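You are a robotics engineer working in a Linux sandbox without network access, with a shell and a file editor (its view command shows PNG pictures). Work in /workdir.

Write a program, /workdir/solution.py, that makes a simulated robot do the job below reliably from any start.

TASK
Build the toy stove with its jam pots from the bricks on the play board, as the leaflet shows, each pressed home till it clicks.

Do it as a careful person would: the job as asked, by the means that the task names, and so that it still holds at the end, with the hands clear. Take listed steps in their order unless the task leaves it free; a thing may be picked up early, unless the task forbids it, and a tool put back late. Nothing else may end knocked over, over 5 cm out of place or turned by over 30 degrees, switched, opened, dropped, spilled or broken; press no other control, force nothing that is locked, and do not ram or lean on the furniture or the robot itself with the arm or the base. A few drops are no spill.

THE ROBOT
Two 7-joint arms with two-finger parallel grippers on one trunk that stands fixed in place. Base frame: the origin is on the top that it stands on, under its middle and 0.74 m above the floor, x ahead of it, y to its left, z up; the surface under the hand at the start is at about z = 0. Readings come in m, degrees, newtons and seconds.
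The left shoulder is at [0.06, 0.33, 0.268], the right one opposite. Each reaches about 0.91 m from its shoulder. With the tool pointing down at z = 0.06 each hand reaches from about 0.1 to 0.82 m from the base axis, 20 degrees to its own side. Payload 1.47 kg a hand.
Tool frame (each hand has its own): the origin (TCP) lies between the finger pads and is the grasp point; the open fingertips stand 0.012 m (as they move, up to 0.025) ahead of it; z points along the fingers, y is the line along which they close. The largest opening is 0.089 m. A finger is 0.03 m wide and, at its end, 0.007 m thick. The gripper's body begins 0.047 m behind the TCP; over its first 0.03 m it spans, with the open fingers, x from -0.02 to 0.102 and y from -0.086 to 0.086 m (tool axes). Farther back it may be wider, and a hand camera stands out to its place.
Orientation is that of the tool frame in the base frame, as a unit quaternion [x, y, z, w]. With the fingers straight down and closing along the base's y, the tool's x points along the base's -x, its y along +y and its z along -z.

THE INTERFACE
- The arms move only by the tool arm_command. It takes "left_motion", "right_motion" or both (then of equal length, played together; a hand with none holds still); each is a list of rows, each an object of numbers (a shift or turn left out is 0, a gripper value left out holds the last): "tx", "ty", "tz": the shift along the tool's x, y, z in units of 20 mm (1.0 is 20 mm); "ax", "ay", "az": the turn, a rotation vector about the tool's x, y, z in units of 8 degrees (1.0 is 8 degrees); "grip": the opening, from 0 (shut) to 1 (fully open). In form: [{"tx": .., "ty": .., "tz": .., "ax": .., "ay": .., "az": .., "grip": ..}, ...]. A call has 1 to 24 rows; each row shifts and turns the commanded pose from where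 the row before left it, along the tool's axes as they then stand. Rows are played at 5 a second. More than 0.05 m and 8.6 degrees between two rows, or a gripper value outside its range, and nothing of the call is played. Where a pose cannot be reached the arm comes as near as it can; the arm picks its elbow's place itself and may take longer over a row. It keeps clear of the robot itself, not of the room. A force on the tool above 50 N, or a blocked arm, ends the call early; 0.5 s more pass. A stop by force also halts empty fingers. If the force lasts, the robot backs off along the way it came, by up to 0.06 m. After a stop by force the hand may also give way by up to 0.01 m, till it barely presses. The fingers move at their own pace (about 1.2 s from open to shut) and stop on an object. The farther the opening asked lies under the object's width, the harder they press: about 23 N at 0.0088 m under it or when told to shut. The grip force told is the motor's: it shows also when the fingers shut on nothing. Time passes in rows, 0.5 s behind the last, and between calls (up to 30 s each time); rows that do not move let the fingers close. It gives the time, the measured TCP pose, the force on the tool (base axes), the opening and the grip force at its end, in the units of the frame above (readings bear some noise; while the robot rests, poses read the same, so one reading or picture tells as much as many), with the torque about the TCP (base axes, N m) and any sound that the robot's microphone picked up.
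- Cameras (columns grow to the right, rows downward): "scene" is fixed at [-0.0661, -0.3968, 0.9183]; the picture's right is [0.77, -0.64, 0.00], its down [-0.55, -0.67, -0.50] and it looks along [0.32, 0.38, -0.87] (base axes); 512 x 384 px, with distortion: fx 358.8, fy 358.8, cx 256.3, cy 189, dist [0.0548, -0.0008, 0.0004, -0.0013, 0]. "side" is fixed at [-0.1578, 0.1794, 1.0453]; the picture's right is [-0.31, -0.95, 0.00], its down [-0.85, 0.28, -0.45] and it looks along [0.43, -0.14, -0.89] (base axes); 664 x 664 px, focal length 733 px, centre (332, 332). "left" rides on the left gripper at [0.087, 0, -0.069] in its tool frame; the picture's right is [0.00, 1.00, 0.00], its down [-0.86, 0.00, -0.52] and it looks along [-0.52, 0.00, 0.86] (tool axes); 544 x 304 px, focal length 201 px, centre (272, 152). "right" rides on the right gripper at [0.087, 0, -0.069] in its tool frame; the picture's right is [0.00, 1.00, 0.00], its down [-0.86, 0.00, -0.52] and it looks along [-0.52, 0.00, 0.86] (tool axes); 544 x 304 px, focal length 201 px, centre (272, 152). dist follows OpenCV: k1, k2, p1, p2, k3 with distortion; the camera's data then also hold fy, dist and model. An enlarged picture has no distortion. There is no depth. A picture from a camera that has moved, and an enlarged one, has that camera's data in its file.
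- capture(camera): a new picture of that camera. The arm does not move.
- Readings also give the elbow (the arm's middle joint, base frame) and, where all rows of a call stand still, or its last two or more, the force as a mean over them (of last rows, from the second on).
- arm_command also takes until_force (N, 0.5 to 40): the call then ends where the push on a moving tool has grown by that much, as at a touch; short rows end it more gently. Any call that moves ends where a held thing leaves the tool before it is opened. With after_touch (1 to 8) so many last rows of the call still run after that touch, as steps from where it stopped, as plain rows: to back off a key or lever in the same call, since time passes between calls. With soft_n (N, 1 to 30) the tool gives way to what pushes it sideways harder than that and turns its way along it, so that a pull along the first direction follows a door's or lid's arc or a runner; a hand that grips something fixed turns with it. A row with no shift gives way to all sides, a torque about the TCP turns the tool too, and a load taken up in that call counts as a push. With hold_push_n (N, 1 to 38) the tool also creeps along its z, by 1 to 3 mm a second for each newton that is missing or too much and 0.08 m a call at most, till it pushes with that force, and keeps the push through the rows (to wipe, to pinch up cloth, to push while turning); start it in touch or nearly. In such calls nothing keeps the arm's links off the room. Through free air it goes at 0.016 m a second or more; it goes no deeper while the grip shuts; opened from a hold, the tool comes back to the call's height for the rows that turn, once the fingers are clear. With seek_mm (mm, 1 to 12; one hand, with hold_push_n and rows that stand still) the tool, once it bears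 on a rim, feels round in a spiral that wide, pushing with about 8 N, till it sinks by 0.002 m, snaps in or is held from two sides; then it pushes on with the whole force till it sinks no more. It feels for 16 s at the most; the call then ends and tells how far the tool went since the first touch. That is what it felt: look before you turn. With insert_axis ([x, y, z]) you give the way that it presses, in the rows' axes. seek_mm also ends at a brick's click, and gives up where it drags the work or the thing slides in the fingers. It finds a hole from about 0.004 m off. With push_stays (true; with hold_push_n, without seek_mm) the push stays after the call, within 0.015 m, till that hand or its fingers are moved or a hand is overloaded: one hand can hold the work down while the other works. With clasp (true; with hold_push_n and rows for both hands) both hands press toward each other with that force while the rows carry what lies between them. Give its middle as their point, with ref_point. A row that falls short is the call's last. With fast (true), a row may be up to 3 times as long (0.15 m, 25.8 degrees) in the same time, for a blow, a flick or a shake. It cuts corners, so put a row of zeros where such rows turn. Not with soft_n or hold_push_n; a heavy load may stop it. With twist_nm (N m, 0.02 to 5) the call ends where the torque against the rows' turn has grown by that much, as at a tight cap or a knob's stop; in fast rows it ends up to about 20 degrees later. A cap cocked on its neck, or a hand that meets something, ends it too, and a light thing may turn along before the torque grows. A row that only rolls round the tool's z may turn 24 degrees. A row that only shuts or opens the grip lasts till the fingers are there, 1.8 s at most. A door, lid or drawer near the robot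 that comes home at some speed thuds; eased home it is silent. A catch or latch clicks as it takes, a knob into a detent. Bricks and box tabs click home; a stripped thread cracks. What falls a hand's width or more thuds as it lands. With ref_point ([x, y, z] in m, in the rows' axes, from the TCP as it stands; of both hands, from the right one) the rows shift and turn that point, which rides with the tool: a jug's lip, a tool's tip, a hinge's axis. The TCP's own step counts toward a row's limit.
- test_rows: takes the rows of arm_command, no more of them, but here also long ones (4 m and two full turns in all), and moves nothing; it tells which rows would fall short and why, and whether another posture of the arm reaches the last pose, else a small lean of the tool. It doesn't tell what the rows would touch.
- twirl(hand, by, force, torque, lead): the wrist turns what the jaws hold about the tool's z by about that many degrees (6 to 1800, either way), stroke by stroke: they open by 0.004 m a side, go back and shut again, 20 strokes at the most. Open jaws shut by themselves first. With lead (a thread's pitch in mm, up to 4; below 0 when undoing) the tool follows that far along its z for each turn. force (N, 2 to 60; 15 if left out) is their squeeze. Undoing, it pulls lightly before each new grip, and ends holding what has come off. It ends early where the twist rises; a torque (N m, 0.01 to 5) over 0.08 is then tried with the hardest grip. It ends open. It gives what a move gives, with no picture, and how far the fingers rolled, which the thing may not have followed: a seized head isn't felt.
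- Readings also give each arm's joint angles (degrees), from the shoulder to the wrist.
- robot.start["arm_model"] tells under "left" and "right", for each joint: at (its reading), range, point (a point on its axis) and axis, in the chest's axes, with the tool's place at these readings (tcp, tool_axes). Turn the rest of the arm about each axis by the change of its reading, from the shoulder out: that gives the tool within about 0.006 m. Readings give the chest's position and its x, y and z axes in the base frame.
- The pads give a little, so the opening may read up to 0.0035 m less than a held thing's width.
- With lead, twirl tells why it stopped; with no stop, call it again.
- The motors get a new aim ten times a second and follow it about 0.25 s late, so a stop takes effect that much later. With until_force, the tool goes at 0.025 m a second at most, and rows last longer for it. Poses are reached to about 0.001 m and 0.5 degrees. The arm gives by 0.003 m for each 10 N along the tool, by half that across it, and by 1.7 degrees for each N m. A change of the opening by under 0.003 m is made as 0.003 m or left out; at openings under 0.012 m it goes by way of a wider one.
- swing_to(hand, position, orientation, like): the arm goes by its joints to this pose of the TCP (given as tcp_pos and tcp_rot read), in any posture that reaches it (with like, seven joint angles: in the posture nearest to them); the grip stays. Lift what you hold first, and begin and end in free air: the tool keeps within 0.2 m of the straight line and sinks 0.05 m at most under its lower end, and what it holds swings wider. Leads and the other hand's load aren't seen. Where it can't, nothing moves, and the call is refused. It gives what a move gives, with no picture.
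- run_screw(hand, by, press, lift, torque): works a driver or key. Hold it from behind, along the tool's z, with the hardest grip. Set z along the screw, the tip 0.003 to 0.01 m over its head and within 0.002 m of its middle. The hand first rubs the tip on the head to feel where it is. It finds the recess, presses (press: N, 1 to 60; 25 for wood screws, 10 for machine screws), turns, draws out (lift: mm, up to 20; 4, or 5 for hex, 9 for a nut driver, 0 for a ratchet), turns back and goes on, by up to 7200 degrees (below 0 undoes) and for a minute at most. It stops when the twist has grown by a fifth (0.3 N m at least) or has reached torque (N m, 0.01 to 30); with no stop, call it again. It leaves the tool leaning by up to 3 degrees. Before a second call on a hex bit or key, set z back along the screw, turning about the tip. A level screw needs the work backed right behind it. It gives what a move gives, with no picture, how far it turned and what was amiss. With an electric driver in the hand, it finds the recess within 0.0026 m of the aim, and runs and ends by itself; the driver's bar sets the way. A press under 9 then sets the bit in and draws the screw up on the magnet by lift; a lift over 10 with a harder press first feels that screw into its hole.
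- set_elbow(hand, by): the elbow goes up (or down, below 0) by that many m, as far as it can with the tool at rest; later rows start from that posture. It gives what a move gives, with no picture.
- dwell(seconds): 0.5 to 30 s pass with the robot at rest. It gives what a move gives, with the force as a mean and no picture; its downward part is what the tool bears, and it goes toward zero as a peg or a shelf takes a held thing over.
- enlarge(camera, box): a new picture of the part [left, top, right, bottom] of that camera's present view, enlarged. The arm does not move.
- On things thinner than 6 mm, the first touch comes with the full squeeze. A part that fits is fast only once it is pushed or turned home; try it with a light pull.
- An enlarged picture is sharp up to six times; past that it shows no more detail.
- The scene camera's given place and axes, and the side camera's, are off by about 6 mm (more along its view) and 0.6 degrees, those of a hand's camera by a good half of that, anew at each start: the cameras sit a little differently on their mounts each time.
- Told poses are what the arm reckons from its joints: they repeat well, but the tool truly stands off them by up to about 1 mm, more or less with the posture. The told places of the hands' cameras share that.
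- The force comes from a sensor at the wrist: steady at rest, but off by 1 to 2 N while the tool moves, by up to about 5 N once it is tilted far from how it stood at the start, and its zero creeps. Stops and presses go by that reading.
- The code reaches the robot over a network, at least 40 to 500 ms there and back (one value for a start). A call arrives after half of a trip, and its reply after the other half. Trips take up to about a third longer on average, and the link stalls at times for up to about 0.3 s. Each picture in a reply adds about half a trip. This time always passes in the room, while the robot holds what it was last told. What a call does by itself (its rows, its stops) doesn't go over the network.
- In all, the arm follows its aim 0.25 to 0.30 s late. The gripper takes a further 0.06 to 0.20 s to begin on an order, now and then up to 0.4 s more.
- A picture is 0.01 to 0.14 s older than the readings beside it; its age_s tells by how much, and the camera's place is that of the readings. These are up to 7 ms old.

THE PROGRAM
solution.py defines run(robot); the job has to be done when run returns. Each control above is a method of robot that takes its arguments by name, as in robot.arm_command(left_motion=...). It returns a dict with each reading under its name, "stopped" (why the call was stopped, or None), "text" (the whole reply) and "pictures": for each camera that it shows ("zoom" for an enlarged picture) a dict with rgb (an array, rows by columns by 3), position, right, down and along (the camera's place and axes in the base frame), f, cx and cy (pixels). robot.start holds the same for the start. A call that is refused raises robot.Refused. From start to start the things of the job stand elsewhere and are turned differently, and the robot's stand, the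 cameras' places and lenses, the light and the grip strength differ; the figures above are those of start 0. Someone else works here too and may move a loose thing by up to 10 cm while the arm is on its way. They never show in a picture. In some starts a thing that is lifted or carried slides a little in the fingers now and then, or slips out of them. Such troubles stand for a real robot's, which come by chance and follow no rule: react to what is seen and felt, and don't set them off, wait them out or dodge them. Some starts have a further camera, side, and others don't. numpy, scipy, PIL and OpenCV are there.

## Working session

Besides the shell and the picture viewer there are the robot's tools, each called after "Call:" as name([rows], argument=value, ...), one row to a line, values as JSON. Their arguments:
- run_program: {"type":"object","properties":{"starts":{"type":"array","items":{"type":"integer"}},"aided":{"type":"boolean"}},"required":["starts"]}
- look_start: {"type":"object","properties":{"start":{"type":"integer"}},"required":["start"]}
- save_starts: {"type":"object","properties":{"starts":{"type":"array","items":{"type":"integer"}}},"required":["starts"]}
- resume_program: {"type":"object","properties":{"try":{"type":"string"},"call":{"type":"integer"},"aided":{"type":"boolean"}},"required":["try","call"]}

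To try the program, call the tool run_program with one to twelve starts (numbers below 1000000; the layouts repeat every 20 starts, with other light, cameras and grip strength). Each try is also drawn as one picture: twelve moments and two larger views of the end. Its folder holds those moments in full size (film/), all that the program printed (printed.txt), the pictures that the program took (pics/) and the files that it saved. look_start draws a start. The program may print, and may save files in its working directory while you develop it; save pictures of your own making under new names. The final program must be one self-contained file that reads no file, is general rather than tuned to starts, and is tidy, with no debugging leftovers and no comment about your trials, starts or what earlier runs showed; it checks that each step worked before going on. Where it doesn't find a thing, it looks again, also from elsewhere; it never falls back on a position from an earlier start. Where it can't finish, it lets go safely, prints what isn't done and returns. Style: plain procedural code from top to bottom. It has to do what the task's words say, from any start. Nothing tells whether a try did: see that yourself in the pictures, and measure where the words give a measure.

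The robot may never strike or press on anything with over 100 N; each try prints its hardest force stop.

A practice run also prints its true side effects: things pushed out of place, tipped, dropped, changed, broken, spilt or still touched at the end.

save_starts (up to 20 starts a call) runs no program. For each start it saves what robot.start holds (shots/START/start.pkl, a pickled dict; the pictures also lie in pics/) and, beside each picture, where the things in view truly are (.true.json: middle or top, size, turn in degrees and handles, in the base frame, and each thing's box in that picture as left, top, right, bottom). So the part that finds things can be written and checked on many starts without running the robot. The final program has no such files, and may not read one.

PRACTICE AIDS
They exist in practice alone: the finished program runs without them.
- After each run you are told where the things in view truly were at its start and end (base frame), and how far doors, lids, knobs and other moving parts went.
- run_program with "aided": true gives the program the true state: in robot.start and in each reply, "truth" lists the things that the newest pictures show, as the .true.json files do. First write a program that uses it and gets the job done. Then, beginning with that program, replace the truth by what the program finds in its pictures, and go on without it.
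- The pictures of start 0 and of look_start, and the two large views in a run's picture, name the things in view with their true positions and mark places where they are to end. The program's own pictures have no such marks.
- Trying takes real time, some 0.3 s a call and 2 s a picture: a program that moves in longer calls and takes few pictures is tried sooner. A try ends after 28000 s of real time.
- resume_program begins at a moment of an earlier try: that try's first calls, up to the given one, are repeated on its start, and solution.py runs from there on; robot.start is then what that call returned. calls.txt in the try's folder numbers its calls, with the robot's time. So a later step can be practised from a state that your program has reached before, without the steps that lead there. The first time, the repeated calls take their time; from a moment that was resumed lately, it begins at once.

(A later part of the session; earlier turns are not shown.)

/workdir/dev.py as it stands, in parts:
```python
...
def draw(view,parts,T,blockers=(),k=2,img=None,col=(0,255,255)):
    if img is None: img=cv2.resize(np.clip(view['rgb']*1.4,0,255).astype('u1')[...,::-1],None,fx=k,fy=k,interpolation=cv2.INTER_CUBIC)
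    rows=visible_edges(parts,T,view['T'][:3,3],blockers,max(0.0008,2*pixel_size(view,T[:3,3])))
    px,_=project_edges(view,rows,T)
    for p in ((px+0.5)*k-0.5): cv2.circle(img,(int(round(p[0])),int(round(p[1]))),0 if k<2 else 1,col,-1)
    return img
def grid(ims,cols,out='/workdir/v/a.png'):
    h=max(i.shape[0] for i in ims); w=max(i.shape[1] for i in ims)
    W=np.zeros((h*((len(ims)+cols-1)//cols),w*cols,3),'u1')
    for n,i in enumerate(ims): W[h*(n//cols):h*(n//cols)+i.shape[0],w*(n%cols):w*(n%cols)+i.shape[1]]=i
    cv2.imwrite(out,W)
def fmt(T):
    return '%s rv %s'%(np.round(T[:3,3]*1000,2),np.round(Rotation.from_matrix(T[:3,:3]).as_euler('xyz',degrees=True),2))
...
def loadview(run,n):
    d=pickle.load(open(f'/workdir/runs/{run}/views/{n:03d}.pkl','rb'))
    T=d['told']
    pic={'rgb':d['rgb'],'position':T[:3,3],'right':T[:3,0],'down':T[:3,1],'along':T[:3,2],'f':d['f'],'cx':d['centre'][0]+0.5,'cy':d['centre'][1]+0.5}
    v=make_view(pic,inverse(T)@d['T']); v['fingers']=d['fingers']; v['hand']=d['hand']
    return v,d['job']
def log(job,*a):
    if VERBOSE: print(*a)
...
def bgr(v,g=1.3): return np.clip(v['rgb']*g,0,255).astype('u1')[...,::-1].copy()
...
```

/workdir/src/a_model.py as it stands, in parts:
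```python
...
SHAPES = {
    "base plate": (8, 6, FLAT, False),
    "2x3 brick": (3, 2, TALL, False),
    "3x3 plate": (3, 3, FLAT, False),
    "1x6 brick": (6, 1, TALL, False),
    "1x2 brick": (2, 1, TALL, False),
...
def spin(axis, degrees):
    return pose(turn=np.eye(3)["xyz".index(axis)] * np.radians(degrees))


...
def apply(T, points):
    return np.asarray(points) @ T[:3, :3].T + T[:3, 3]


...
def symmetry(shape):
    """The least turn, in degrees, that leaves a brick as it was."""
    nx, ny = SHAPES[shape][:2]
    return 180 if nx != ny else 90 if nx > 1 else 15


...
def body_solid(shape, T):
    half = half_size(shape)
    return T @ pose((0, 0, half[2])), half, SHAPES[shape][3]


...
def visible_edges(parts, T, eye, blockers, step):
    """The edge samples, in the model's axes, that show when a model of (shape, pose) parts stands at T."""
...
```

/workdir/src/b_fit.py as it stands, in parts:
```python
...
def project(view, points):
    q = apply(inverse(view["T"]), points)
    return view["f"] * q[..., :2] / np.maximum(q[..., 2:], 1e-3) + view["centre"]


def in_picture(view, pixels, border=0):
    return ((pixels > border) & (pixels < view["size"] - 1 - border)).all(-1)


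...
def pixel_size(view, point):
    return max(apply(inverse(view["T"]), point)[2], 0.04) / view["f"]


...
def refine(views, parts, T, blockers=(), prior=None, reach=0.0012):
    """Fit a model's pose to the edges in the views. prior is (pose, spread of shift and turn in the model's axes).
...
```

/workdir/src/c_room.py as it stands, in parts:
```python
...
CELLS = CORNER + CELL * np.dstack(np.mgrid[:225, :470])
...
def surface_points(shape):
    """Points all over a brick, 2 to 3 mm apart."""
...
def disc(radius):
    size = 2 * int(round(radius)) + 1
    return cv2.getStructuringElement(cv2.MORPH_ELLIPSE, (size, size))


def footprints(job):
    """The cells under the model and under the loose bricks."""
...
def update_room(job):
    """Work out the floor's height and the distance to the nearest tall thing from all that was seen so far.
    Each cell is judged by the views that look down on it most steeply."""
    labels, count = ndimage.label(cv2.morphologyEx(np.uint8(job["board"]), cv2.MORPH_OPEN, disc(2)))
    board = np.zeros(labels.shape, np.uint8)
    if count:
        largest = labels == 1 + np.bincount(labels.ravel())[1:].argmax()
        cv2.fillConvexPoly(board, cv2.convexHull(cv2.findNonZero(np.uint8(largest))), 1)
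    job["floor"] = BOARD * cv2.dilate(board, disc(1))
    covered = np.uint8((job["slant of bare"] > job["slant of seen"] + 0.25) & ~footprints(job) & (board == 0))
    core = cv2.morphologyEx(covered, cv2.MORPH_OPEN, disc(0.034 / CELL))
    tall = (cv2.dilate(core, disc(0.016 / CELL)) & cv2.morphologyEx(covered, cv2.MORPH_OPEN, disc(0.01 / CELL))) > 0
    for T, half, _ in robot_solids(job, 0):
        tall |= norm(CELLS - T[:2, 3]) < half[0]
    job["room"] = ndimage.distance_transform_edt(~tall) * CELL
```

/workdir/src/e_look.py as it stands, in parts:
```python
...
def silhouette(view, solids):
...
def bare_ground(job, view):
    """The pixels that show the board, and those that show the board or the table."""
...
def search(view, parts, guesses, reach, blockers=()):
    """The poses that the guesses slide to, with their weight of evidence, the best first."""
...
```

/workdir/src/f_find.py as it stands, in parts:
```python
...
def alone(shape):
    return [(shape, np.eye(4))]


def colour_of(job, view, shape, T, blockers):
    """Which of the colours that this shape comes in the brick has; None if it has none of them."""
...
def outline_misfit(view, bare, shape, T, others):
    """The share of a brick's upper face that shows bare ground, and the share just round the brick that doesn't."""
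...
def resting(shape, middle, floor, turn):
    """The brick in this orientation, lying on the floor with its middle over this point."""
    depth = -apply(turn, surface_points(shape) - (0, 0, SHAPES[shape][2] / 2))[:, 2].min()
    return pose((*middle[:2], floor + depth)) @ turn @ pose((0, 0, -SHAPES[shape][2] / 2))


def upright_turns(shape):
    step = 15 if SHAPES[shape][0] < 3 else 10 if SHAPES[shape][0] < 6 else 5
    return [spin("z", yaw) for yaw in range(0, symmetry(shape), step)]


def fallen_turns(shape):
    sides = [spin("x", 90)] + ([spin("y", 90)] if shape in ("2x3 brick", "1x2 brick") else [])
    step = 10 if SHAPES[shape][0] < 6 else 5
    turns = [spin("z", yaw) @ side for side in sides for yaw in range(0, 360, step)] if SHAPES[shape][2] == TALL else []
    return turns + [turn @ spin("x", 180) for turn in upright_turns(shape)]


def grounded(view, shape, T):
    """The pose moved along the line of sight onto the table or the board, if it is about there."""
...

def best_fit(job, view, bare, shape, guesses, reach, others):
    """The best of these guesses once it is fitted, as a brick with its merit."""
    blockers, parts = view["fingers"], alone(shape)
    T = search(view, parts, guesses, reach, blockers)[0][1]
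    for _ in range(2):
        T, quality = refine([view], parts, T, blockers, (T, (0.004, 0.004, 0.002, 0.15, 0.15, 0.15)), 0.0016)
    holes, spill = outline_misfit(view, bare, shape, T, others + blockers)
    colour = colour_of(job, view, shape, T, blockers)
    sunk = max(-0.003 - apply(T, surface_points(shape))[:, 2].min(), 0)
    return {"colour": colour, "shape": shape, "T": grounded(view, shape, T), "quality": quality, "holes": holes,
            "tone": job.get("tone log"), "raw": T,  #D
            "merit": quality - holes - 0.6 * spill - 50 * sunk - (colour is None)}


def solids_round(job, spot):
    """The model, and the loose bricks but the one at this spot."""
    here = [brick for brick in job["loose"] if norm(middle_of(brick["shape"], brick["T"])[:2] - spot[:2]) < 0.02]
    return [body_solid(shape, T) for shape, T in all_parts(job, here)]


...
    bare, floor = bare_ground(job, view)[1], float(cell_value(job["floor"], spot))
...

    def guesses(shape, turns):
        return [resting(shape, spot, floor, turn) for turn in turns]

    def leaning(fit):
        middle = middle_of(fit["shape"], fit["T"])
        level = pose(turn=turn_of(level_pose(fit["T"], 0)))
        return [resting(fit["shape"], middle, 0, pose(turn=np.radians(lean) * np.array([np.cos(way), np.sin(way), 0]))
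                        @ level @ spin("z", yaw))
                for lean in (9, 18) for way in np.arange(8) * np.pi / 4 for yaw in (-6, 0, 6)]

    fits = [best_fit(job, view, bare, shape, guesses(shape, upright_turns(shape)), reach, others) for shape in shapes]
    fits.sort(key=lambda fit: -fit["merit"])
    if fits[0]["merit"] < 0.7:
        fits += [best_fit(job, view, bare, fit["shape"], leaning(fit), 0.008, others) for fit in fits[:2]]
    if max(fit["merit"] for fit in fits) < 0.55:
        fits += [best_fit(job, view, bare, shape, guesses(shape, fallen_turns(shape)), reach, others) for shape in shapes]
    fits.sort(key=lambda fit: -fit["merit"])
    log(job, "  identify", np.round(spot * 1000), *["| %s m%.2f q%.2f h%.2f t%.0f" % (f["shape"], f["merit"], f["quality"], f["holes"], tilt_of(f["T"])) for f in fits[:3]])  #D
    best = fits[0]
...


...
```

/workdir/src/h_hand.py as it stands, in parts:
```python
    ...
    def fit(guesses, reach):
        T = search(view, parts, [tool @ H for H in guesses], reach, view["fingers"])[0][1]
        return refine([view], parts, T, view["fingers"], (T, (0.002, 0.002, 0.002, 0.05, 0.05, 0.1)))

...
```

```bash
def shapes_left(job):
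    return [shape for shape in SHAPES if shape in {step[1] for step in STEPS[len(job["model"]) - 1:]}]


''')
old=s[s.index('def identify'):s.index('    def guesses')]
s=s.replace(old,'''def identify(job, view, spot, reach):
    """The brick that lies near a spot; None if no shape fits."""
    bare, floor = bare_ground(job, view)[1], float(cell_value(job["floor"], spot))
    shapes, others = shapes_left(job), solids_round(job, spot)

''')
s=s.replace('''    return best if best["merit"] > 0.35 and best["quality"] > 0.5 and best["holes"] < 0.25 else None''','''    return best if best["merit"] > 0.42 and best["quality"] > 0.5 and best["holes"] < 0.25 else None''')
s=s.replace('''brick["shape"], fmt(brick["T"]), brick.get("tone"))  #D
''','''brick["shape"], fmt(brick["T"]), "raw z %.1f" % (1000 * brick.get("raw", brick["T"])[2, 3]), "m %.2f" % brick.get("merit", 0), brick.get("tone"))  #D


def forget(job, brick):
    job["loose"] = [other for other in job["loose"] if other is not brick]


def look_again(job, hand, brick):
    """Look closely at where a brick should lie. Gives the brick that does lie there, or None."""
    shape, spot = brick["shape"], middle_of(brick["shape"], brick["T"])
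    view = look(job, hand, spot, 0.045 + 2 * half_size(shape).max())
    guesses = [brick["T"] @ spin("z", yaw) for yaw in (0, -4, 4)]
    seen = best_fit(job, view, bare_ground(job, view)[1], shape, guesses, 0.006, solids_round(job, spot))
    forget(job, brick)
    job["last seen"] = spot
    if seen["merit"] < 0.55:
        log(job, "  doubt m%.2f q%.2f" % (seen["merit"], seen["quality"]))  #D
        other = identify(job, view, spot, 0.025)
        if seen["merit"] < 0.42 or (other and other["merit"] > seen["merit"] + 0.08):
            seen = other
    if seen:
        remember(job, seen)
    return seen
''')
old=s[s.index('def glance'):s.index('def missing')]
s=s.replace(old,'''def glance(job, hand):
    """Take a whole view, bring the map and the list of bricks up to date, and look closely at what is new."""
    wide = look(job, hand)
    on_board, bare = bare_ground(job, wide)
    labels, _ = ndimage.label(bare)
    bare &= np.bincount(labels.ravel())[labels] > 600
    seen, free = map_view(job, wide, on_board & bare, bare)
    job["loose"] = [brick for brick in job["loose"] if not in_picture(wide, project(wide, brick["T"][:3, 3]), 10)
                    or outline_misfit(wide, bare, brick["shape"], brick["T"], wide["fingers"])[0] < 0.4]
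    update_room(job)
    eye = wide["T"][:3, 3]
    pixels = project(wide, np.dstack([CELLS, np.full(seen.shape, BOARD / 2)]))
    cut_off = ~in_picture(wide, pixels, 5) | (sample(cv2.dilate(silhouette(wide, wide["fingers"]), disc(9)), pixels) > 0)
    large = cv2.dilate(cv2.morphologyEx(np.uint8(~free), cv2.MORPH_OPEN, disc(0.042 / CELL)), disc(0.01 / CELL))
    new = seen & ~free & (large == 0) & (norm(CELLS - eye[:2]) < 1.3 * eye[2])
    for _ in range(30):
        known = cv2.dilate(silhouette(wide, [solid for part in all_parts(job) for solid in solids_of(*part)]), disc(3))
        new &= sample(known, pixels) == 0
        labels, count = ndimage.label(cv2.morphologyEx(np.uint8(new), cv2.MORPH_OPEN, np.ones((3, 3))))
        if not count:
            break
        patch = labels == 1 + np.bincount(labels.ravel())[1:].argmax()
        spot, brick = on_level(wide, pixels[patch].mean(0), 0.014), None
        if not (patch & cut_off).any():
            brick = identify(job, look(job, hand, spot, 0.13), spot, 0.012 + 0.3 * np.ptp(CELLS[patch], axis=0).max())
        if brick:
            remember(job, brick)
        if not brick or patch.sum() * CELL ** 2 < 0.002:
            new &= ~patch
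        else:
            new &= norm(CELLS - CELLS[patch].mean(0)) > 0.008
    update_room(job)


''')
old=s[s.index('def survey'):]
s=s.replace(old,'''def outlooks(job, hand):
    """Poses from which a hand sees its side of the table: a row above the board, then round its foot and far out."""
    side, (x, y) = HANDS[hand], job["shoulder"][hand]
    places = [(0.31, job["centre"][1] + side * distance, 90) for distance in (0.03, 0.25, 0.5)]
    places += [(0.22, y - side * 0.19, 180), (0.1, y + side * 0.26, 200), (0.42, job["centre"][1] + side * 0.34, 45),
               (0.12, y - side * 0.23, 150), (0.38, job["centre"][1] + side * 0.1, 300), (0.3, y, 180)]
    return [downward(pushed_out(job, hand, np.array([x, y, LOOKOUT])), side * yaw) for x, y, yaw in places]


def outlook_on(job, point):
    """The hand and the pose that best look down on a point."""
    options = []
    for hand, yaw in product(HANDS, range(0, 360, 30)):
        tool = downward((*point[:2], 0.22), yaw) @ pose((0.03, 0, 0))
        tool = in_the_open(job, hand, tool)
        aside = norm(apply(inverse(tool), point)[:2] - (-0.03, 0))
        options.append((effort(job, hand, tool) + 15 * aside, hand, tool))
    return min(options, key=lambda option: option[0])[1:]


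def hunt(job, found):
    """Look where a brick was seen last, then from all the outlooks, until found() is true."""
    views = [(hand, tool) for hand in sorted(HANDS, key=lambda hand: hand != job["busy"]) for tool in outlooks(job, hand)[3:]]
    views += [(hand, tool) for hand in HANDS for tool in outlooks(job, hand)[:3]]
    if job["last seen"] is not None:
        views.sort(key=lambda view: norm(apply(view[1], (-0.08, 0, 0))[:2] - job["last seen"][:2]))
        views.insert(0, outlook_on(job, job["last seen"]))
    for hand, tool in views:
        if found():
            break
        take_turn(job, hand)
        if travel(job, hand, in_the_open(job, hand, tool), OPENING):
            glance(job, hand)
    return found()
''')
open('/workdir/src/f_find.py','w').write(s)
s=open('/workdir/src/h_hand.py').read()
s=s.replace('''def forget(job, brick):
    job["loose"] = [other for other in job["loose"] if other is not brick]


''','')
open('/workdir/src/h_hand.py','w').write(s)
s=open('/workdir/src/z_dev.py').read()
s+='''DEV_STEPS = 0  #D
_run = run  #D
def run(robot):  #D
    import traceback  #D
    try: _run(robot)  #D
    except Exception: open('log.txt', 'a').write(traceback.format_exc()); print('CRASH')  #D
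'''
open('/workdir/src/z_dev.py','w').write(s)
E
./build.sh; python3 -m pyflakes solution.py 2>&1 | head
```

```text
1654 solution.py
python3.13: No module named pyflakes
```

Call:
run_program(starts=[0], aided=true)

```text
start 0: the program ran to its end; ended at 131 s after 77 calls; force stops 0; side effects: none; picture: runs/010_start0/film.png
truly, at the start (base frame, m): green base plate middle [0.301, 0.061, 0.011], turned -90.0 degrees; black two-by-three brick middle [0.248, 0.491, 0.012], turned -169.0 degrees; white two-by-three brick middle [0.448, 0.021, 0.018], turned -14.0 degrees; white two-by-three brick middle [0.456, 0.338, 0.018], turned 153.0 degrees; orange two-by-three brick middle [0.486, -0.22, 0.018], turned -1.0 degrees; white two-by-three brick middle [0.121, 0.428, 0.012], turned 123.0 degrees; white two-by-three brick middle [0.388, 0.416, 0.015], turned 74.0 degrees; dark grey three-by-three building plate middle [0.414, -0.243, 0.011], turned 6.0 degrees; dark grey three-by-three building plate middle [0.298, -0.052, 0.011], turned 81.0 degrees; white one-by-six brick middle [0.245, -0.19, 0.018], turned 101.0 degrees; purple round brick middle [0.163, -0.033, 0.012], turned 157.0 degrees; blue round brick middle [0.506, 0.162, 0.018], turned 96.0 degrees; red round plate middle [0.096, -0.217, 0.005], turned -117.0 degrees; blue round brick middle [0.087, 0.177, 0.012], turned -69.0 degrees; yellow one-by-two brick middle [0.398, 0.218, 0.018], turned 22.0 degrees; black round plate middle [0.35, -0.26, 0.011], turned -179.0 degrees
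truly, at the end (base frame, m): green base plate middle [0.301, 0.061, 0.011], turned -90.0 degrees; black two-by-three brick middle [0.248, 0.491, 0.012], turned -169.0 degrees; white two-by-three brick middle [0.448, 0.021, 0.018], turned -14.0 degrees; white two-by-three brick middle [0.456, 0.338, 0.018], turned 153.0 degrees; orange two-by-three brick middle [0.486, -0.22, 0.018], turned -1.0 degrees; white two-by-three brick middle [0.121, 0.428, 0.012], turned 123.0 degrees; white two-by-three brick middle [0.388, 0.416, 0.015], turned 74.0 degrees; dark grey three-by-three building plate middle [0.414, -0.243, 0.011], turned 6.0 degrees; dark grey three-by-three building plate middle [0.298, -0.052, 0.011], turned 81.0 degrees; white one-by-six brick middle [0.245, -0.19, 0.018], turned 101.0 degrees; purple round brick middle [0.163, -0.033, 0.012], turned 157.0 degrees; blue round brick middle [0.506, 0.162, 0.018], turned 96.0 degrees; red round plate middle [0.096, -0.217, 0.005], turned -117.0 degrees; blue round brick middle [0.087, 0.177, 0.012], turned -69.0 degrees; yellow one-by-two brick middle [0.398, 0.218, 0.018], turned 22.0 degrees; black round plate middle [0.35, -0.26, 0.011], turned -179.0 degrees
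```

```bash
cd /workdir && grep -v "picture\|identify" runs/010_start0/log.txt | cut -c1-200; cat > showmap.py <<'E'
from dev import *
import os
ims=[]
for run in sys.argv[1:]:
    if not os.path.exists(f'{run}/job.pkl'): continue
    j=pickle.load(open(f'{run}/job.pkl','rb'))
    im=np.full(CELLS.shape[:2]+(3,),255,'u1')
    im[np.isinf(j['slant of seen'])]=(200,200,200)
    im[j['slant of bare']>j['slant of seen']+0.25]=(0,200,255)
    im[j['floor']>0]=(255,200,150)
    im[j['room']==0]=(0,0,200)
    im[footprints(j)]=(0,0,0)
    im=im[::-1,::-1].copy(); im=cv2.resize(im,None,fx=SC if 'SC' in dir() else 1,fy=1,interpolation=cv2.INTER_NEAREST)
    cv2.putText(im,run.split('start')[1],(3,15),0,0.5,(0,0,0)); ims.append(im)
grid(ims,3)
E
python3 showmap.py runs/010_start0
```

```text
   6.0     > r 24  [ 309.6 -333.   252.6] yaw -174.4 lean 0.1 F [0.1, 0.0, -0.1] w 88.8 0 [ 22 -49 -17 150 -13  78   8]
   7.4     > r 2  [ 305.3 -340.3  250.8] yaw 177.5 lean 0.1 F [0.1, -0.1, -0.1] w 88.8 0 [ 19 -50 -16 151 -12  78  14]
  11.4     > l 13  [289.6  29.8 250.5] yaw 89.8 lean 0.0 F [0.0, 0.2, 0.1] w 88.8 0 [ 35 -19  16 132   6  67 -42]
  11.4   plate [300.3  56.7  16. ] [ -0.   -0.2 -90.1] q 0.76 outline 0.000
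  16.6     > r 3  [ 299.7 -282.8  250.3] yaw -168.6 lean 0.3 F [0.1, 0.0, 0.0] w 88.8 0 [ 26 -49 -12 152  -9  77   9]
  20.0     > l 10  [318.7  64.1 170.9] yaw 21.5 lean 0.2 F [0.1, 0.1, 0.4] w 88.8 0 [  42  -15    4  142    2   52 -114]
  20.0   plate [296.8  59.5  15.8] [ -0.1   0.1 -90. ] q 0.77 outline 0.000
  24.8     > l 10  [300.5  77.  119.1] yaw 91.5 lean 0.4 F [0.0, -0.1, 0.1] w 88.8 0 [ 33 -14  14 151   4  42 -45]
  24.8   plate [300.4  56.2  16. ] [  0.1   0.1 -90.1] q 0.77 outline 0.015
  30.1     > l 13  [280.3  59.5 120.2] yaw 171.2 lean 0.1 F [0.1, 0.1, 0.2] w 88.8 0 [ 25 -15  27 150  10  44  35]
  30.1   plate [305.3  59.5  15.8] [ -0.1   0.1 -90.1] q 0.74 outline 0.002
  35.0     > l 10  [291.   38.9 169.7] yaw -118.6 lean 0.0 F [0.0, 0.3, 0.3] w 88.8 0 [ 14 -18  36 142  13  54 102]
  35.0   plate [303.4  64.4  15.7] [ -0.1  -0.  -90.1] q 0.74 outline 0.003
  35.0 calibration left [-0.7 -1.1 10.8] [0.1 0.1 0. ] worst 0.35
  42.1     > l 21  [310.5  87.  249.8] yaw 89.7 lean 0.3 F [-0.1, 0.1, 0.1] w 88.8 0 [ 37 -24   6 137   3  68 -49]
  42.1   found white 2x3 brick [447.6  22.    6. ] [  0.   0. 166.] raw z 5.9 m 0.84 [-0.06 -0.04 -0.03 -0.03 -0.03 -0.02  0.03  0.33  0.39]
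  42.1   found blue round brick [505.3 163.2   6. ] [0.  0.  6.3] raw z 4.9 m 0.84 [-1.6  -1.4  -1.15 -0.12 -0.09 -0.05 -1.35 -1.09 -0.95]
  42.1   found blue round brick [ 86.  176.6   0. ] [ 0.   0.  21.3] raw z -1.2 m 0.86 [-1.57 -1.16 -0.47 -0.15 -0.11 -0.04 -1.15 -0.86 -0.69]
  42.1   found white 2x3 brick [454.8 339.1   6. ] [  0.    0.  153.2] raw z 7.2 m 0.93 [-0.11 -0.03 -0.01 -0.03 -0.02 -0.02 -0.21 -0.01  0.27]
  42.1   found yellow 1x2 brick [397.  218.7   6. ] [ 0.  0. 22.] raw z 6.5 m 0.88 [ 0.61  1.38  2.53  0.09  0.35  0.85 -0.69 -0.5  -0.18]
  42.1   found red small round brick [158.8 230.1   0. ] [ 0.   0.  -1.1] raw z -1.2 m 0.94 [ 1.09  1.24  1.58 -0.64 -0.36 -0.3  -1.42 -1.17 -0.93]
  55.5     > l 9  [308.7 306.6 249.5] yaw 90.2 lean 0.5 F [0.1, 0.1, 0.1] w 88.8 0 [ 24 -49 -14 151 -11  77 -73]
  55.5   found black 2x3 brick [246.  491.2   0. ] [ 0.   0.  11.1] raw z 0.3 m 0.86 [ 0.07  0.14  0.5  -0.07 -0.03  0.04 -2.24 -1.91 -1.74]
  55.5   found white 2x3 brick [380.7 396.8  26.8] [-167.8   81.5  -92.8] raw z 27.5 m 0.51 [-0.04  0.04  0.09 -0.03 -0.03 -0.02 -0.73 -0.54 -0.44]
  55.5   found white 2x3 brick [118.8 427.5   0. ] [  0.    0.  123.4] raw z 0.8 m 0.90 [-0.02 -0.01  0.17 -0.03 -0.02 -0.01 -0.27  0.07  0.22]
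  67.6     > l 9  [310.2 556.7 251.3] yaw 90.0 lean 0.4 F [0.2, 0.1, 0.2] w 88.8 0 [  16  -42  -46  137  -30   76 -105]
  72.9     > l 16  [300.  396.1 250.3] yaw -164.4 lean 0.3 F [0.1, 0.2, 0.4] w 88.8 0 [ -7 -47  -6 151  -5  76   5]
  76.8     > r 13  [290.6  27.2 248.7] yaw -90.2 lean 0.3 F [0.4, 0.2, 0.0] w 88.8 0 [ 58  -9  -1 123   0  66 -32]
  76.8   plate [299.6  61.1   8.5] [  0.5  -0.5 -90.3] q 0.75 outline 0.041
  81.6     > l 2  [299.5 401.5 250.3] yaw -163.6 lean 0.4 F [0.1, 0.3, 0.2] w 88.8 0 [ -8 -47  -7 151  -5  76   5]
  85.6     > r 13  [319.3  57.2 170.3] yaw -11.4 lean 0.0 F [0.0, 0.2, 0.0] w 88.8 0 [  58    3   -2  123    0   54 -113]
  85.6   plate [300.6  58.8   8.7] [ -0.2   0.2 -90.2] q 0.79 outline 0.000
  90.3     > r 10  [302.2  41.9 119.8] yaw -81.8 lean 0.0 F [-0.2, 0.3, 0.0] w 88.8 0 [ 59   4  -2 132   0  44 -42]
  90.3   plate [299.2  60.8   8.7] [  0.2   0.1 -90.2] q 0.78 outline 0.010
  95.5     > r 13  [280.4  54.1 120.2] yaw -161.2 lean 0.1 F [0.0, -0.1, -0.1] w 88.8 0 [ 61   4  -1 132   0  44  41]
  95.5   plate [300.8  63.    8.8] [  0.1  -0.1 -90.2] q 0.76 outline 0.003
 100.2     > r 10  [287.   76.2 169.7] yaw 128.6 lean 0.1 F [0.0, 0.0, -0.2] w 88.8 0 [ 62   3  -1 124   0  53 112]
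 100.2   plate [303.2  62.1   8.7] [ -0.1  -0.1 -90.2] q 0.73 outline 0.001
 100.2 calibration right [ 2.6 -1.6  2.4] [-0.1 -0.1 -0.1] worst 0.17
 107.2     > r 21  [309.9  30.7 249.5] yaw -89.8 lean 0.5 F [-0.1, 0.1, -0.1] w 88.8 0 [ 58  -7  -3 121   0  66 -35]
 107.2   found white 1x6 brick [ 246.2 -190.2    6. ] [  0.    0.  101.5] raw z 6.8 m 0.85 [-0.17 -0.03  0.   -0.03 -0.02 -0.02 -0.34 -0.03  0.38]
 107.2   found grey 3x3 plate [298.7 -51.8   6. ] [ 0.   0.  81.3] raw z 6.0 m 0.86 [-0.04 -0.01  0.02 -0.04 -0.03 -0.02 -1.67 -1.34 -1.21]
 107.2   found grey 3x3 plate [ 415.6 -243.1    6. ] [0.  0.  6.2] raw z 5.9 m 0.83 [-0.14 -0.11 -0.09 -0.05 -0.04 -0.03 -1.44 -0.96 -0.85]
 107.2   found purple round brick [163.1 -33.4   0. ] [ 0.   0.  67.7] raw z -1.2 m 0.83 [-0.45 -0.42  0.01 -0.63 -0.59 -0.27 -1.25 -0.99 -0.87]
 107.2   found black round plate [ 350.9 -260.     6. ] [0.  0.  1.4] raw z 4.3 m 0.72 [-0.25 -0.08 -0.02 -0.06 -0.04 -0.01 -2.25 -1.85 -1.62]
 119.4     > r 9  [ 308.9 -188.5  250.7] yaw -90.0 lean 0.2 F [-0.2, 0.1, 0.2] w 88.8 0 [ 52 -40 -18 146 -12  73 -49]
 119.4   found orange 2x3 brick [ 486.4 -219.     6. ] [ 0.   0.  -0.5] raw z 5.7 m 0.90 [ 0.73  2.01  2.27 -0.14  0.23  0.33 -0.83 -0.54 -0.45]
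 119.4   found red round plate [  96.7 -217.4    0. ] [ 0.   0.  63.3] raw z -0.9 m 0.87 [ 1.23  1.46  1.57 -0.74 -0.69 -0.47 -1.75 -1.41 -1.19]
 126.5     > r 9  [ 309.6 -438.9  250.7] yaw -90.2 lean 0.3 F [0.0, 0.0, -0.2] w 88.8 0 [ 33 -58 -40 146 -33  86 -78]
 126.5 MISSING [] 16
 131.1     > r 13  [ 300.4 -278.8  249.6] yaw -168.0 lean 0.5 F [-0.1, 0.0, 0.0] w 88.8 0 [ 22 -48  -7 152  -6  76   6]
```

View /workdir/v/a.png

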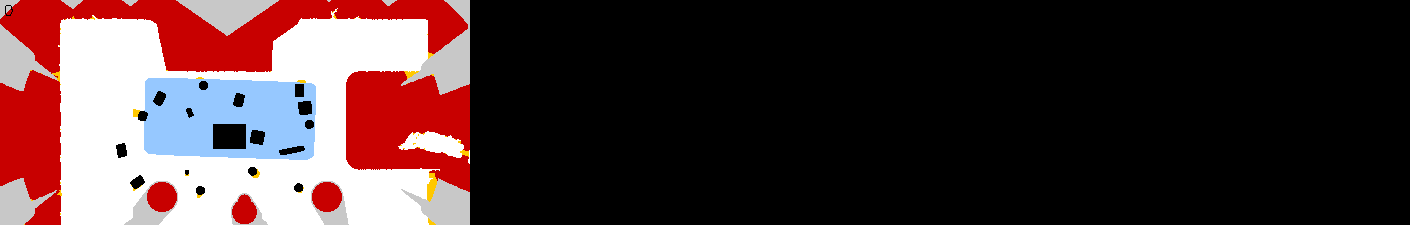

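```bash
cd /workdir && grep -B2 "380.7 396.8" runs/010_start0/log.txt | cut -c1-200; n=$(grep -B2 "380.7 396.8" runs/010_start0/log.txt | grep -o "picture [0-9]*" | cut -d' ' -f2); python3 - <<E
from dev import *
v,j=loadview('010_start0',$n)
J=pickle.load(open('runs/010_start0/job.pkl','rb')); J.update(j)
spot=np.array([0.388,0.416,0.014])
T=np.eye(4); T[:3,:3]=Rotation.from_euler('xyz',[-167.8,81.5,-92.8],degrees=True).as_matrix(); T[:3,3]=np.array([380.7,396.8,26.8])/1000
b=identify(J,v,spot,0.02)
print(fmt(b['T']))
ob,bare=bare_ground(J,v)
grid([draw(v,alone('2x3 brick'),T,k=1),draw(v,alone(b['shape']),b['T'],k=1),cv2.cvtColor(bare.astype('u1')*255,cv2.COLOR_GRAY2BGR)],3)
E
```

```text
  55.5     picture 16 left zoom 4.1
  55.5   identify [387. 412.  14.] | 2x3 brick m0.51 q0.60 h0.07 t98 | 3x3 plate m0.09 q0.53 h0.33 t7 | 3x3 plate m0.08 q0.50 h0.33 t7
  55.5   found white 2x3 brick [380.7 396.8  26.8] [-167.8   81.5  -92.8] raw z 27.5 m 0.51 [-0.04  0.04  0.09 -0.03 -0.03 -0.02 -0.73 -0.54 -0.44]
  identify [388. 416.  14.] | 2x3 brick m0.77 q0.80 h0.01 t8 | 3x3 plate m0.08 q0.50 h0.33 t7 | round plate m0.05 q0.41 h0.03 t5
[386.31 415.18   3.77] rv [-1.6   8.07 74.76]
```

View /workdir/v/a.png

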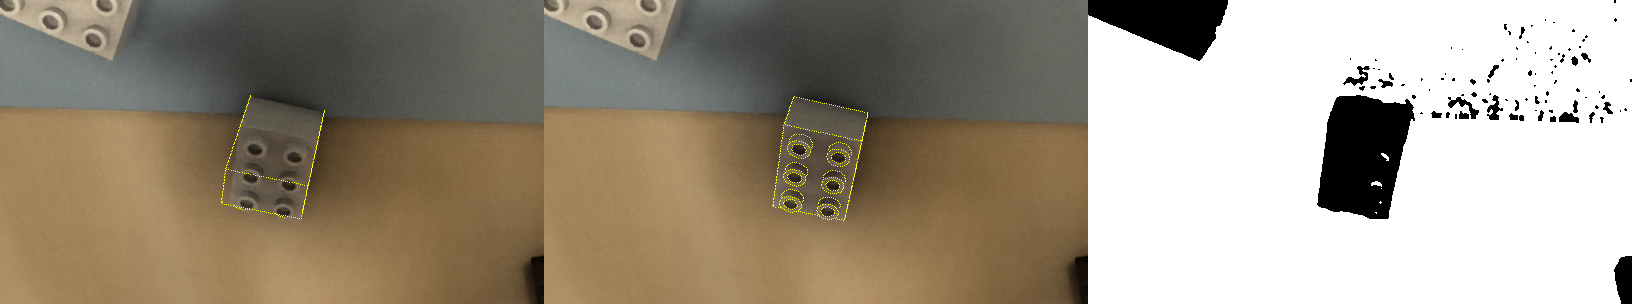

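```bash
cd /workdir && python3 - <<E
from dev import *
v,j=loadview('010_start0',16)
J=pickle.load(open('runs/010_start0/job.pkl','rb')); J.update(j)
spot=np.array([0.387,0.412,0.014])
bare=bare_ground(J,v)[1]
for fl in (0,0.006):
  G=[resting('2x3 brick',spot,fl,t) for t in upright_turns('2x3 brick')]
  S=search(v,alone('2x3 brick'),G,0.03,v['fingers'])
  for sc,T in S[:4]:
    f=best_fit(J,v,bare,'2x3 brick',[T],0.001,[]); print(fl,round(sc,2),fmt(T),'->',fmt(f['raw']),round(f['merit'],2),round(f['quality'],2))
t=time.time(); identify(J,v,spot,0.03); print(time.time()-t)
E
```

```text
0 2.27 [393.1  413.54   0.  ] rv [  0.   0. 170.] -> [393.62 411.62   2.12] rv [ -0.32   1.54 165.14] -0.06 0.4
0 2.23 [386.93 423.19  -0.  ] rv [ 0.  0. 80.] -> [386.14 414.78   4.41] rv [-1.6   8.07 74.76] 0.77 0.8
0 1.84 [393.62 411.04   0.  ] rv [  0.   0. 160.] -> [392.36 406.97   2.62] rv [  8.37   1.29 164.97] 0.09 0.54
0 1.73 [383.06 406.55   0.  ] rv [ 0.  0. 70.] -> [382.34 400.6    5.41] rv [-1.55  6.22 74.87] 0.39 0.51
0.006 2.35 [385.3  419.51   6.  ] rv [ 0.  0. 80.] -> [387.03 418.27   6.04] rv [-1.74  0.48 75.13] 0.39 0.5
0.006 2.09 [391.71 409.55   6.  ] rv [  0.   0. 170.] -> [392.98 409.64   5.1 ] rv [ -0.26   1.48 164.98] -0.07 0.39
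0.006 1.63 [392.22 407.12   6.  ] rv [  0.   0. 160.] -> [391.83 405.31   5.32] rv [  8.18   1.5  164.96] 0.09 0.54
0.006 1.57 [381.82 402.26   6.  ] rv [ 0.  0. 70.] -> [381.92 399.32   7.17] rv [-1.73  6.57 74.85] 0.4 0.51
  identify [387. 412.  14.] | 2x3 brick m0.65 q0.77 h0.08 t178 | 2x3 brick m0.09 q0.54 h0.35 t8 | round plate m0.08 q0.43 h0.02 t5
4.572810411453247
```

```bash
cd /workdir && python3 - <<'E'
s=open('/workdir/src/f_find.py').read()
old=s[s.index('def best_fit'):s.index('def solids_round')]
s=s.replace(old,'''def unexplained(view, shape, T, blockers):
    """The share of the clear edges within a brick's outline that its model doesn't have."""
    size = pixel_size(view, T[:3, 3])
    inside = cv2.erode(silhouette(view, [body_solid(shape, T)]), disc(0.001 / size)) > silhouette(view, blockers)
    pixels = project(view, apply(T, visible_edges(alone(shape), T, view["T"][:3, 3], (), 0.0006)[:, :3]))
    drawn = np.zeros(inside.shape, np.uint8)
    drawn[tuple(np.round(pixels[in_picture(view, pixels)]).astype(int).T[::-1])] = 1
    weight = view["strength"] ** 4 * inside
    return weight[cv2.dilate(drawn, disc(max(0.001 / size, 2))) == 0].sum() / (weight.sum() + 1e-9)


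def fitted(job, view, bare, shape, T, others):
    """A brick fitted from this pose, with its merit."""
    blockers = view["fingers"]
    for _ in range(2):
        T, quality = refine([view], alone(shape), T, blockers, (T, (0.004, 0.004, 0.002, 0.15, 0.15, 0.15)), 0.0016)
    holes, spill = outline_misfit(view, bare, shape, T, others + blockers)
    colour = colour_of(job, view, shape, T, blockers)
    sunk = max(-0.003 - apply(T, surface_points(shape))[:, 2].min(), 0)
    odd = unexplained(view, shape, T, blockers)
    return {"colour": colour, "shape": shape, "T": grounded(view, shape, T), "quality": quality, "holes": holes,
            "tone": job.get("tone log"), "raw": T, "odd": odd,  #D
            "merit": quality - holes - 0.6 * spill - 0.3 * odd - 50 * sunk - (colour is None)}


def best_fit(job, view, bare, shape, guesses, reach, others, tries=1):
    found = search(view, alone(shape), guesses, reach, view["fingers"])[:tries]
    return max((fitted(job, view, bare, shape, T, others) for _, T in found), key=lambda fit: fit["merit"])


''')
old=s[s.index('def upright_turns'):s.index('def fallen_turns')]
s=s.replace(old,'''def upright_turns(shape):
    step = 15 if SHAPES[shape][0] < 3 else 6 if SHAPES[shape][0] < 6 else 4
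    return [spin("z", yaw) for yaw in range(0, symmetry(shape), step)]


''')
old=s[s.index('    fits = [best_fit(job, view, bare, shape, guesses(shape, upright'):s.index('    log(job, "  identify"')]
s=s.replace(old,'''    def ranked(fits):
        return sorted(fits, key=lambda fit: -fit["merit"])

    def upright(tries):
        return [best_fit(job, view, bare, shape, guesses(shape, upright_turns(shape)), reach, others, tries) for shape in shapes]

    fits = ranked(upright(1))
    if fits[0]["merit"] < 0.65:
        fits = ranked(upright(3))
        fits = ranked(fits + [best_fit(job, view, bare, fit["shape"], leaning(fit), 0.012, others, 2) for fit in fits[:3]])
    if fits[0]["merit"] < 0.55:
        fits = ranked(fits + [best_fit(job, view, bare, shape, guesses(shape, fallen_turns(shape)), reach, others, 2)
                              for shape in shapes])
''')
s=s.replace('''"| %s m%.2f q%.2f h%.2f t%.0f" % (f["shape"], f["merit"], f["quality"], f["holes"],''','''"| %s m%.2f q%.2f h%.2f o%.2f t%.0f" % (f["shape"], f["merit"], f["quality"], f["holes"], f["odd"],''')
open('/workdir/src/f_find.py','w').write(s)
E
cat > t3.py <<'E'
# replay all identify calls of some runs
from dev import *
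import os
J0=pickle.load(open('runs/010_start0/job.pkl','rb'))
for run in sys.argv[1:]:
    n=0
    for l in open(f'runs/{run}/log.txt'):
        m=re.search(r'picture (\d+)',l)
        if m: n=int(m.group(1))
        m=re.search(r'identify \[(.*?)\]',l)
        if m:
            spot=np.array(m.group(1).split(),float)/1000
            v,j=loadview(run,n)
            J=dict(pickle.load(open(f'runs/{run}/job.pkl','rb')) if os.path.exists(f'runs/{run}/job.pkl') else J0); J.update(j)
            t=time.time(); print(run,n,end=''); identify(J,v,spot,0.028); 
E
time python3 t3.py 010_start0 009_start8 009_start11 | cut -c1-190
```

```text
010_start0 8  identify [451.  23.  14.] | 2x3 brick m0.83 q0.84 h0.00 o0.05 t0 | round plate m0.41 q0.67 h0.00 o0.05 t0 | 3x3 plate m0.21 q0.55 h0.29 o0.12 t0
010_start0 9  identify [509. 166.  14.] | round brick m0.81 q0.84 h0.00 o0.10 t0 | round plate m-0.44 q0.71 h0.00 o0.08 t0 | 1x6 brick m-0.64 q0.28 h0.45 o0.44 t0
010_start0 10  identify [ 86. 177.  14.] | round brick m0.83 q0.86 h0.00 o0.10 t0 | 3x3 plate m-0.18 q0.26 h0.35 o0.29 t0 | round plate m-0.43 q0.72 h0.00 o0.08 t0
010_start0 11  identify [444. 343.  14.] | 2x3 brick m0.91 q0.93 h0.00 o0.07 t0 | round plate m0.33 q0.64 h0.00 o0.08 t0 | 3x3 plate m0.23 q0.67 h0.23 o0.06 t0
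010_start0 12  identify [397. 222.  14.] | 1x2 brick m0.85 q0.88 h0.00 o0.11 t0 | small round brick m0.23 q0.43 h0.00 o0.19 t3 | round plate m-0.06 q0.27 h0.17 o0.30 t6
010_start0 13  identify [159. 229.  14.] | small round brick m0.90 q0.93 h0.00 o0.11 t0 | 1x2 brick m0.26 q0.41 h0.07 o0.29 t0 | round plate m-0.24 q0.27 h0.42 o0.28 t0
010_start0 15  identify [247. 488.  14.] | 2x3 brick m0.84 q0.86 h0.00 o0.09 t0 | 3x3 plate m0.58 q0.63 h0.00 o0.14 t0 | 1x2 brick m0.39 q0.69 h0.00 o0.12 t0
010_start0 16  identify [387. 412.  14.] | 2x3 brick m0.75 q0.80 h0.01 o0.06 t8 | round plate m0.02 q0.41 h0.03 o0.10 t5 | 3x3 plate m-0.21 q0.30 h0.35 o0.22 t4
010_start0 17  identify [116. 430.  14.] | 2x3 brick m0.88 q0.90 h0.00 o0.08 t0 | round plate m0.50 q0.71 h0.00 o0.12 t0 | 3x3 plate m0.23 q0.60 h0.33 o0.14 t0
010_start0 26  identify [ 244. -201.   14.] | 1x6 brick m0.83 q0.85 h0.00 o0.05 t0 | 2x3 brick m-0.26 q0.42 h0.46 o0.38 t0 | round plate m-0.35 q0.36 h0.45 o0.28 t4
010_start0 27  identify [300. -49.  14.] | 3x3 plate m0.85 q0.88 h0.00 o0.05 t0 | 2x3 brick m0.33 q0.72 h0.00 o0.23 t0 | round plate m0.10 q0.45 h0.00 o0.11 t5
010_start0 28  identify [ 414. -241.   14.] | 3x3 plate m0.82 q0.83 h0.00 o0.05 t0 | 2x3 brick m0.52 q0.62 h0.01 o0.30 t0 | round plate m0.37 q0.68 h0.00 o0.07 t0
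010_start0 29  identify [162. -34.  14.] | round brick m0.80 q0.83 h0.00 o0.08 t0 | 3x3 plate m-0.21 q0.29 h0.45 o0.19 t0 | round plate m-0.36 q0.73 h0.00 o0.07 t0
010_start0 30  identify [ 350. -255.   14.] | round plate m0.70 q0.72 h0.00 o0.06 t0 | round brick m0.32 q0.49 h0.00 o0.55 t0 | 1x6 brick m-0.52 q0.24 h0.60 o0.54 t4
010_start0 32  identify [ 489. -221.   14.] | 2x3 brick m0.88 q0.90 h0.00 o0.08 t0 | 1x2 brick m0.54 q0.74 h0.00 o0.10 t0 | round plate m0.21 q0.63 h0.00 o0.07 t0
010_start0 33  identify [ 102. -214.   14.] | round plate m0.85 q0.87 h0.00 o0.07 t0 | 1x2 brick m0.13 q0.35 h0.07 o0.49 t6 | small round brick m0.03 q0.44 h0.10 o0.39 t3
009_start8 8  identify [576. 172.  14.] | round plate m-0.18 q0.22 h0.00 o0.31 t5 | round plate m-0.20 q0.21 h0.00 o0.32 t5 | 1x6 brick m-0.21 q0.52 h0.01 o0.89 t178
009_start8 9  identify [436. 147.  14.] | 2x3 brick m0.85 q0.87 h0.00 o0.07 t0 | 1x2 brick m0.59 q0.76 h0.00 o0.08 t0 | small round brick m0.14 q0.51 h0.00 o0.17 t0
009_start8 10  identify [449. 218.  14.] | 2x3 brick m0.84 q0.85 h0.00 o0.05 t0 | round plate m0.28 q0.65 h0.00 o0.09 t0 | 1x6 brick m0.22 q0.57 h0.06 o0.49 t0
009_start8 11  identify [254. 159.  14.] | 2x3 brick m0.78 q0.80 h0.00 o0.06 t0 | 3x3 plate m0.34 q0.46 h0.08 o0.14 t3 | round plate m0.25 q0.55 h0.00 o0.06 t4
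009_start8 12  identify [123. 174.  14.] | round brick m0.83 q0.85 h0.00 o0.09 t0 | 3x3 plate m-0.17 q0.31 h0.41 o0.24 t0 | round plate m-0.42 q0.74 h0.00 o0.07 t0
009_start8 13  identify [516. 111.  14.] | 1x2 brick m0.54 q0.79 h0.00 o0.48 t90 | 1x2 brick m0.08 q0.32 h0.00 o0.40 t4 | 1x2 brick m0.07 q0.33 h0.00 o0.48 t4
009_start8 14  identify [ 33. 218.  14.] | round brick m0.81 q0.83 h0.00 o0.07 t0 | 1x6 brick m-0.38 q0.26 h0.49 o0.17 t0 | round plate m-0.49 q0.67 h0.00 o0.04 t0
009_start8 15  identify [210. 213.  14.] | small round brick m0.87 q0.90 h0.00 o0.11 t0 | 1x2 brick m0.29 q0.40 h0.04 o0.24 t0 | round plate m-0.80 q0.29 h1.00 o0.30 t11
009_start8 17  identify [326. 369.  14.] | 2x3 brick m0.85 q0.87 h0.00 o0.06 t7 | round plate m0.21 q0.61 h0.00 o0.06 t6 | 3x3 plate m0.05 q0.52 h0.31 o0.09 t7
009_start8 18  identify [326. 472.  14.] | 2x3 brick m0.86 q0.88 h0.01 o0.06 t0 | round plate m0.46 q0.67 h0.01 o0.12 t0 | 3x3 plate m0.16 q0.52 h0.33 o0.11 t0
009_start8 27  identify [ 573. -196.   14.] | 1x6 brick m0.10 q0.88 h0.19 o0.78 t103 | 1x6 brick m-0.06 q0.43 h0.00 o0.40 t19 | 1x6 brick m-0.19 q0.32 h0.00 o0.49 t0
009_start8 28  identify [ 206. -118.   14.] | 1x6 brick m0.85 q0.87 h0.00 o0.07 t0 | 2x3 brick m-0.09 q0.46 h0.46 o0.13 t0 | round plate m-0.24 q0.34 h0.45 o0.12 t5
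009_start8 29  identify [ 429. -114.   14.] | 2x3 brick m0.88 q0.89 h0.00 o0.06 t0 | round plate m0.35 q0.65 h0.00 o0.08 t3 | 3x3 plate m0.15 q0.54 h0.30 o0.08 t0
009_start8 30  identify [ 293. -201.   14.] | 3x3 plate m0.85 q0.88 h0.00 o0.07 t0 | 2x3 brick m0.48 q0.65 h0.00 o0.36 t0 | round plate m0.37 q0.68 h0.00 o0.09 t0
009_start8 31  identify [ 436. -208.   14.] | 3x3 plate m0.85 q0.87 h0.00 o0.07 t0 | 2x3 brick m0.55 q0.68 h0.01 o0.38 t0 | round plate m0.39 q0.71 h0.00 o0.09 t0
009_start8 32  identify [545.  -3.  14.] | 1x6 brick m0.21 q0.83 h0.00 o0.93 t172 | 2x3 brick m-0.31 q0.25 h0.00 o0.51 t22 | small round brick m-0.31 q0.19 h0.00 o0.14 t14
009_start11 8  identify [546. 397.  14.] | 1x6 brick m-0.04 q0.34 h0.03 o0.32 t11 | 1x6 brick m-0.06 q0.50 h0.10 o0.75 t177 | 3x3 plate m-0.24 q0.44 h0.03 o0.79 t170
009_start11 9  identify [400. 253.  14.] | 2x3 brick m0.77 q0.86 h0.00 o0.03 t0 | 1x2 brick m0.50 q0.74 h0.00 o0.04 t0 | round plate m0.34 q0.64 h0.00 o0.02 t3
009_start11 10  identify [237. 354.  14.] | 2x3 brick m0.88 q0.90 h0.00 o0.05 t0 | round plate m0.44 q0.70 h0.00 o0.05 t0 | 3x3 plate m0.15 q0.58 h0.30 o0.10 t0
009_start11 11  identify [453. 411.  14.] | 2x3 brick m0.94 q0.96 h0.00 o0.04 t11 | 3x3 plate m0.28 q0.44 h0.03 o0.18 t8 | round plate m0.04 q0.54 h0.00 o0.10 t6
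009_start11 12  identify [311. 484.  14.] | round brick m0.86 q0.88 h0.00 o0.06 t0 | round plate m-0.59 q0.58 h0.00 o0.05 t0 | 1x2 brick m-0.76 q0.51 h0.06 o0.22 t0
009_start11 13  identify [396. 146.  14.] | 2x3 brick m0.84 q0.85 h0.00 o0.02 t0 | round plate m0.39 q0.67 h0.00 o0.03 t14 | 3x3 plate m0.14 q0.49 h0.30 o0.15 t7
009_start11 14  identify [165. 408.  14.] | 1x2 brick m0.93 q0.95 h0.00 o0.06 t0 | round plate m0.40 q0.47 h0.00 o0.20 t4 | small round brick m0.35 q0.54 h0.00 o0.14 t0
009_start11 15  identify [ 85. 146.  14.] | 3x3 plate m0.89 q0.90 h0.00 o0.06 t0 | 3x3 plate m0.89 q0.90 h0.00 o0.06 t0 | 2x3 brick m0.35 q0.49 h0.01 o0.42 t6
009_start11 16  identify [208. 405.  14.] | small round brick m0.89 q0.92 h0.00 o0.10 t0 | round plate m0.51 q0.53 h0.00 o0.07 t6 | 1x2 brick m0.33 q0.44 h0.03 o0.27 t0
009_start11 17  identify [337. 540.  14.] | round brick m0.65 q0.70 h0.00 o0.15 t13 | round plate m-0.78 q0.31 h0.00 o0.29 t6 | 1x2 brick m-0.80 q0.46 h0.00 o0.55 t13
009_start11 19  identify [551. 383.  14.] | 3x3 plate m0.10 q0.68 h0.01 o0.73 t173 | 1x6 brick m0.09 q0.64 h0.00 o0.89 t176 | 1x6 brick m-0.10 q0.35 h0.00 o0.35 t3
009_start11 20  identify [462. 492.  14.] | 2x3 brick m0.87 q0.88 h0.00 o0.04 t11 | 3x3 plate m0.48 q0.54 h0.02 o0.13 t10 | round plate m0.29 q0.60 h0.00 o0.04 t9
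009_start11 21  identify [224. 611.  14.] | 2x3 brick m0.85 q0.87 h0.00 o0.05 t0 | 3x3 plate m0.48 q0.57 h0.06 o0.12 t3 | round plate m0.37 q0.66 h0.00 o0.06 t0
009_start11 30  identify [252.  59.  14.] | 1x6 brick m0.93 q0.94 h0.00 o0.05 t0 | round plate m-0.17 q0.43 h0.46 o0.18 t5 | 2x3 brick m-0.21 q0.49 h0.47 o0.46 t0
009_start11 31  identify [406. -61.  14.] | 3x3 plate m0.86 q0.88 h0.00 o0.04 t0 | 2x3 brick m0.43 q0.72 h0.00 o0.29 t0 | round plate m0.39 q0.71 h0.00 o0.06 t0
009_start11 32  identify [520.  46.  14.] | 1x6 brick m-0.11 q0.42 h0.00 o0.60 t0 | 1x6 brick m-0.15 q0.41 h0.00 o0.63 t17 | 1x6 brick m-0.22 q0.34 h0.00 o0.63 t176
009_start11 33  identify [ 195. -106.   14.] | round plate m0.80 q0.81 h0.00 o0.05 t0 | 1x2 brick m0.26 q0.51 h0.04 o0.47 t0 | small round brick m0.17 q0.48 h0.03 o0.48 t4
009_start11 34  identify [511. 229.  14.] | 1x6 brick m0.11 q0.72 h0.00 o0.92 t172 | 1x6 brick m-0.12 q0.36 h0.00 o0.44 t13 | 1x6 brick m-0.22 q0.31 h0.00 o0.66 t5
real	2m3.390s
user	2m0.345s
sys	0m0.895s
```

```bash
cd /workdir && python3 - <<E
from dev import *
v,j=loadview('009_start8',13)
J=pickle.load(open('runs/010_start0/job.pkl','rb')); J.update(j)
b=identify(J,v,np.array([0.516,0.111,0.014]),0.02)
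print(fmt(b['T']))
a=cv2.resize(bgr(v,1.6),None,fx=3,fy=3,interpolation=cv2.INTER_CUBIC)[250:650,550:1100]
grid([a,draw(v,alone(b['shape']),b['T'],k=3)[250:650,550:1100]],2)
E
```

```text
  identify [516. 111.  14.] | 1x2 brick m0.54 q0.79 h0.00 o0.48 t90 | 1x2 brick m0.08 q0.32 h0.00 o0.40 t4 | 1x2 brick m0.07 q0.33 h0.00 o0.48 t4
[508.28 118.22   7.78] rv [89.57 -0.09 63.23]
```

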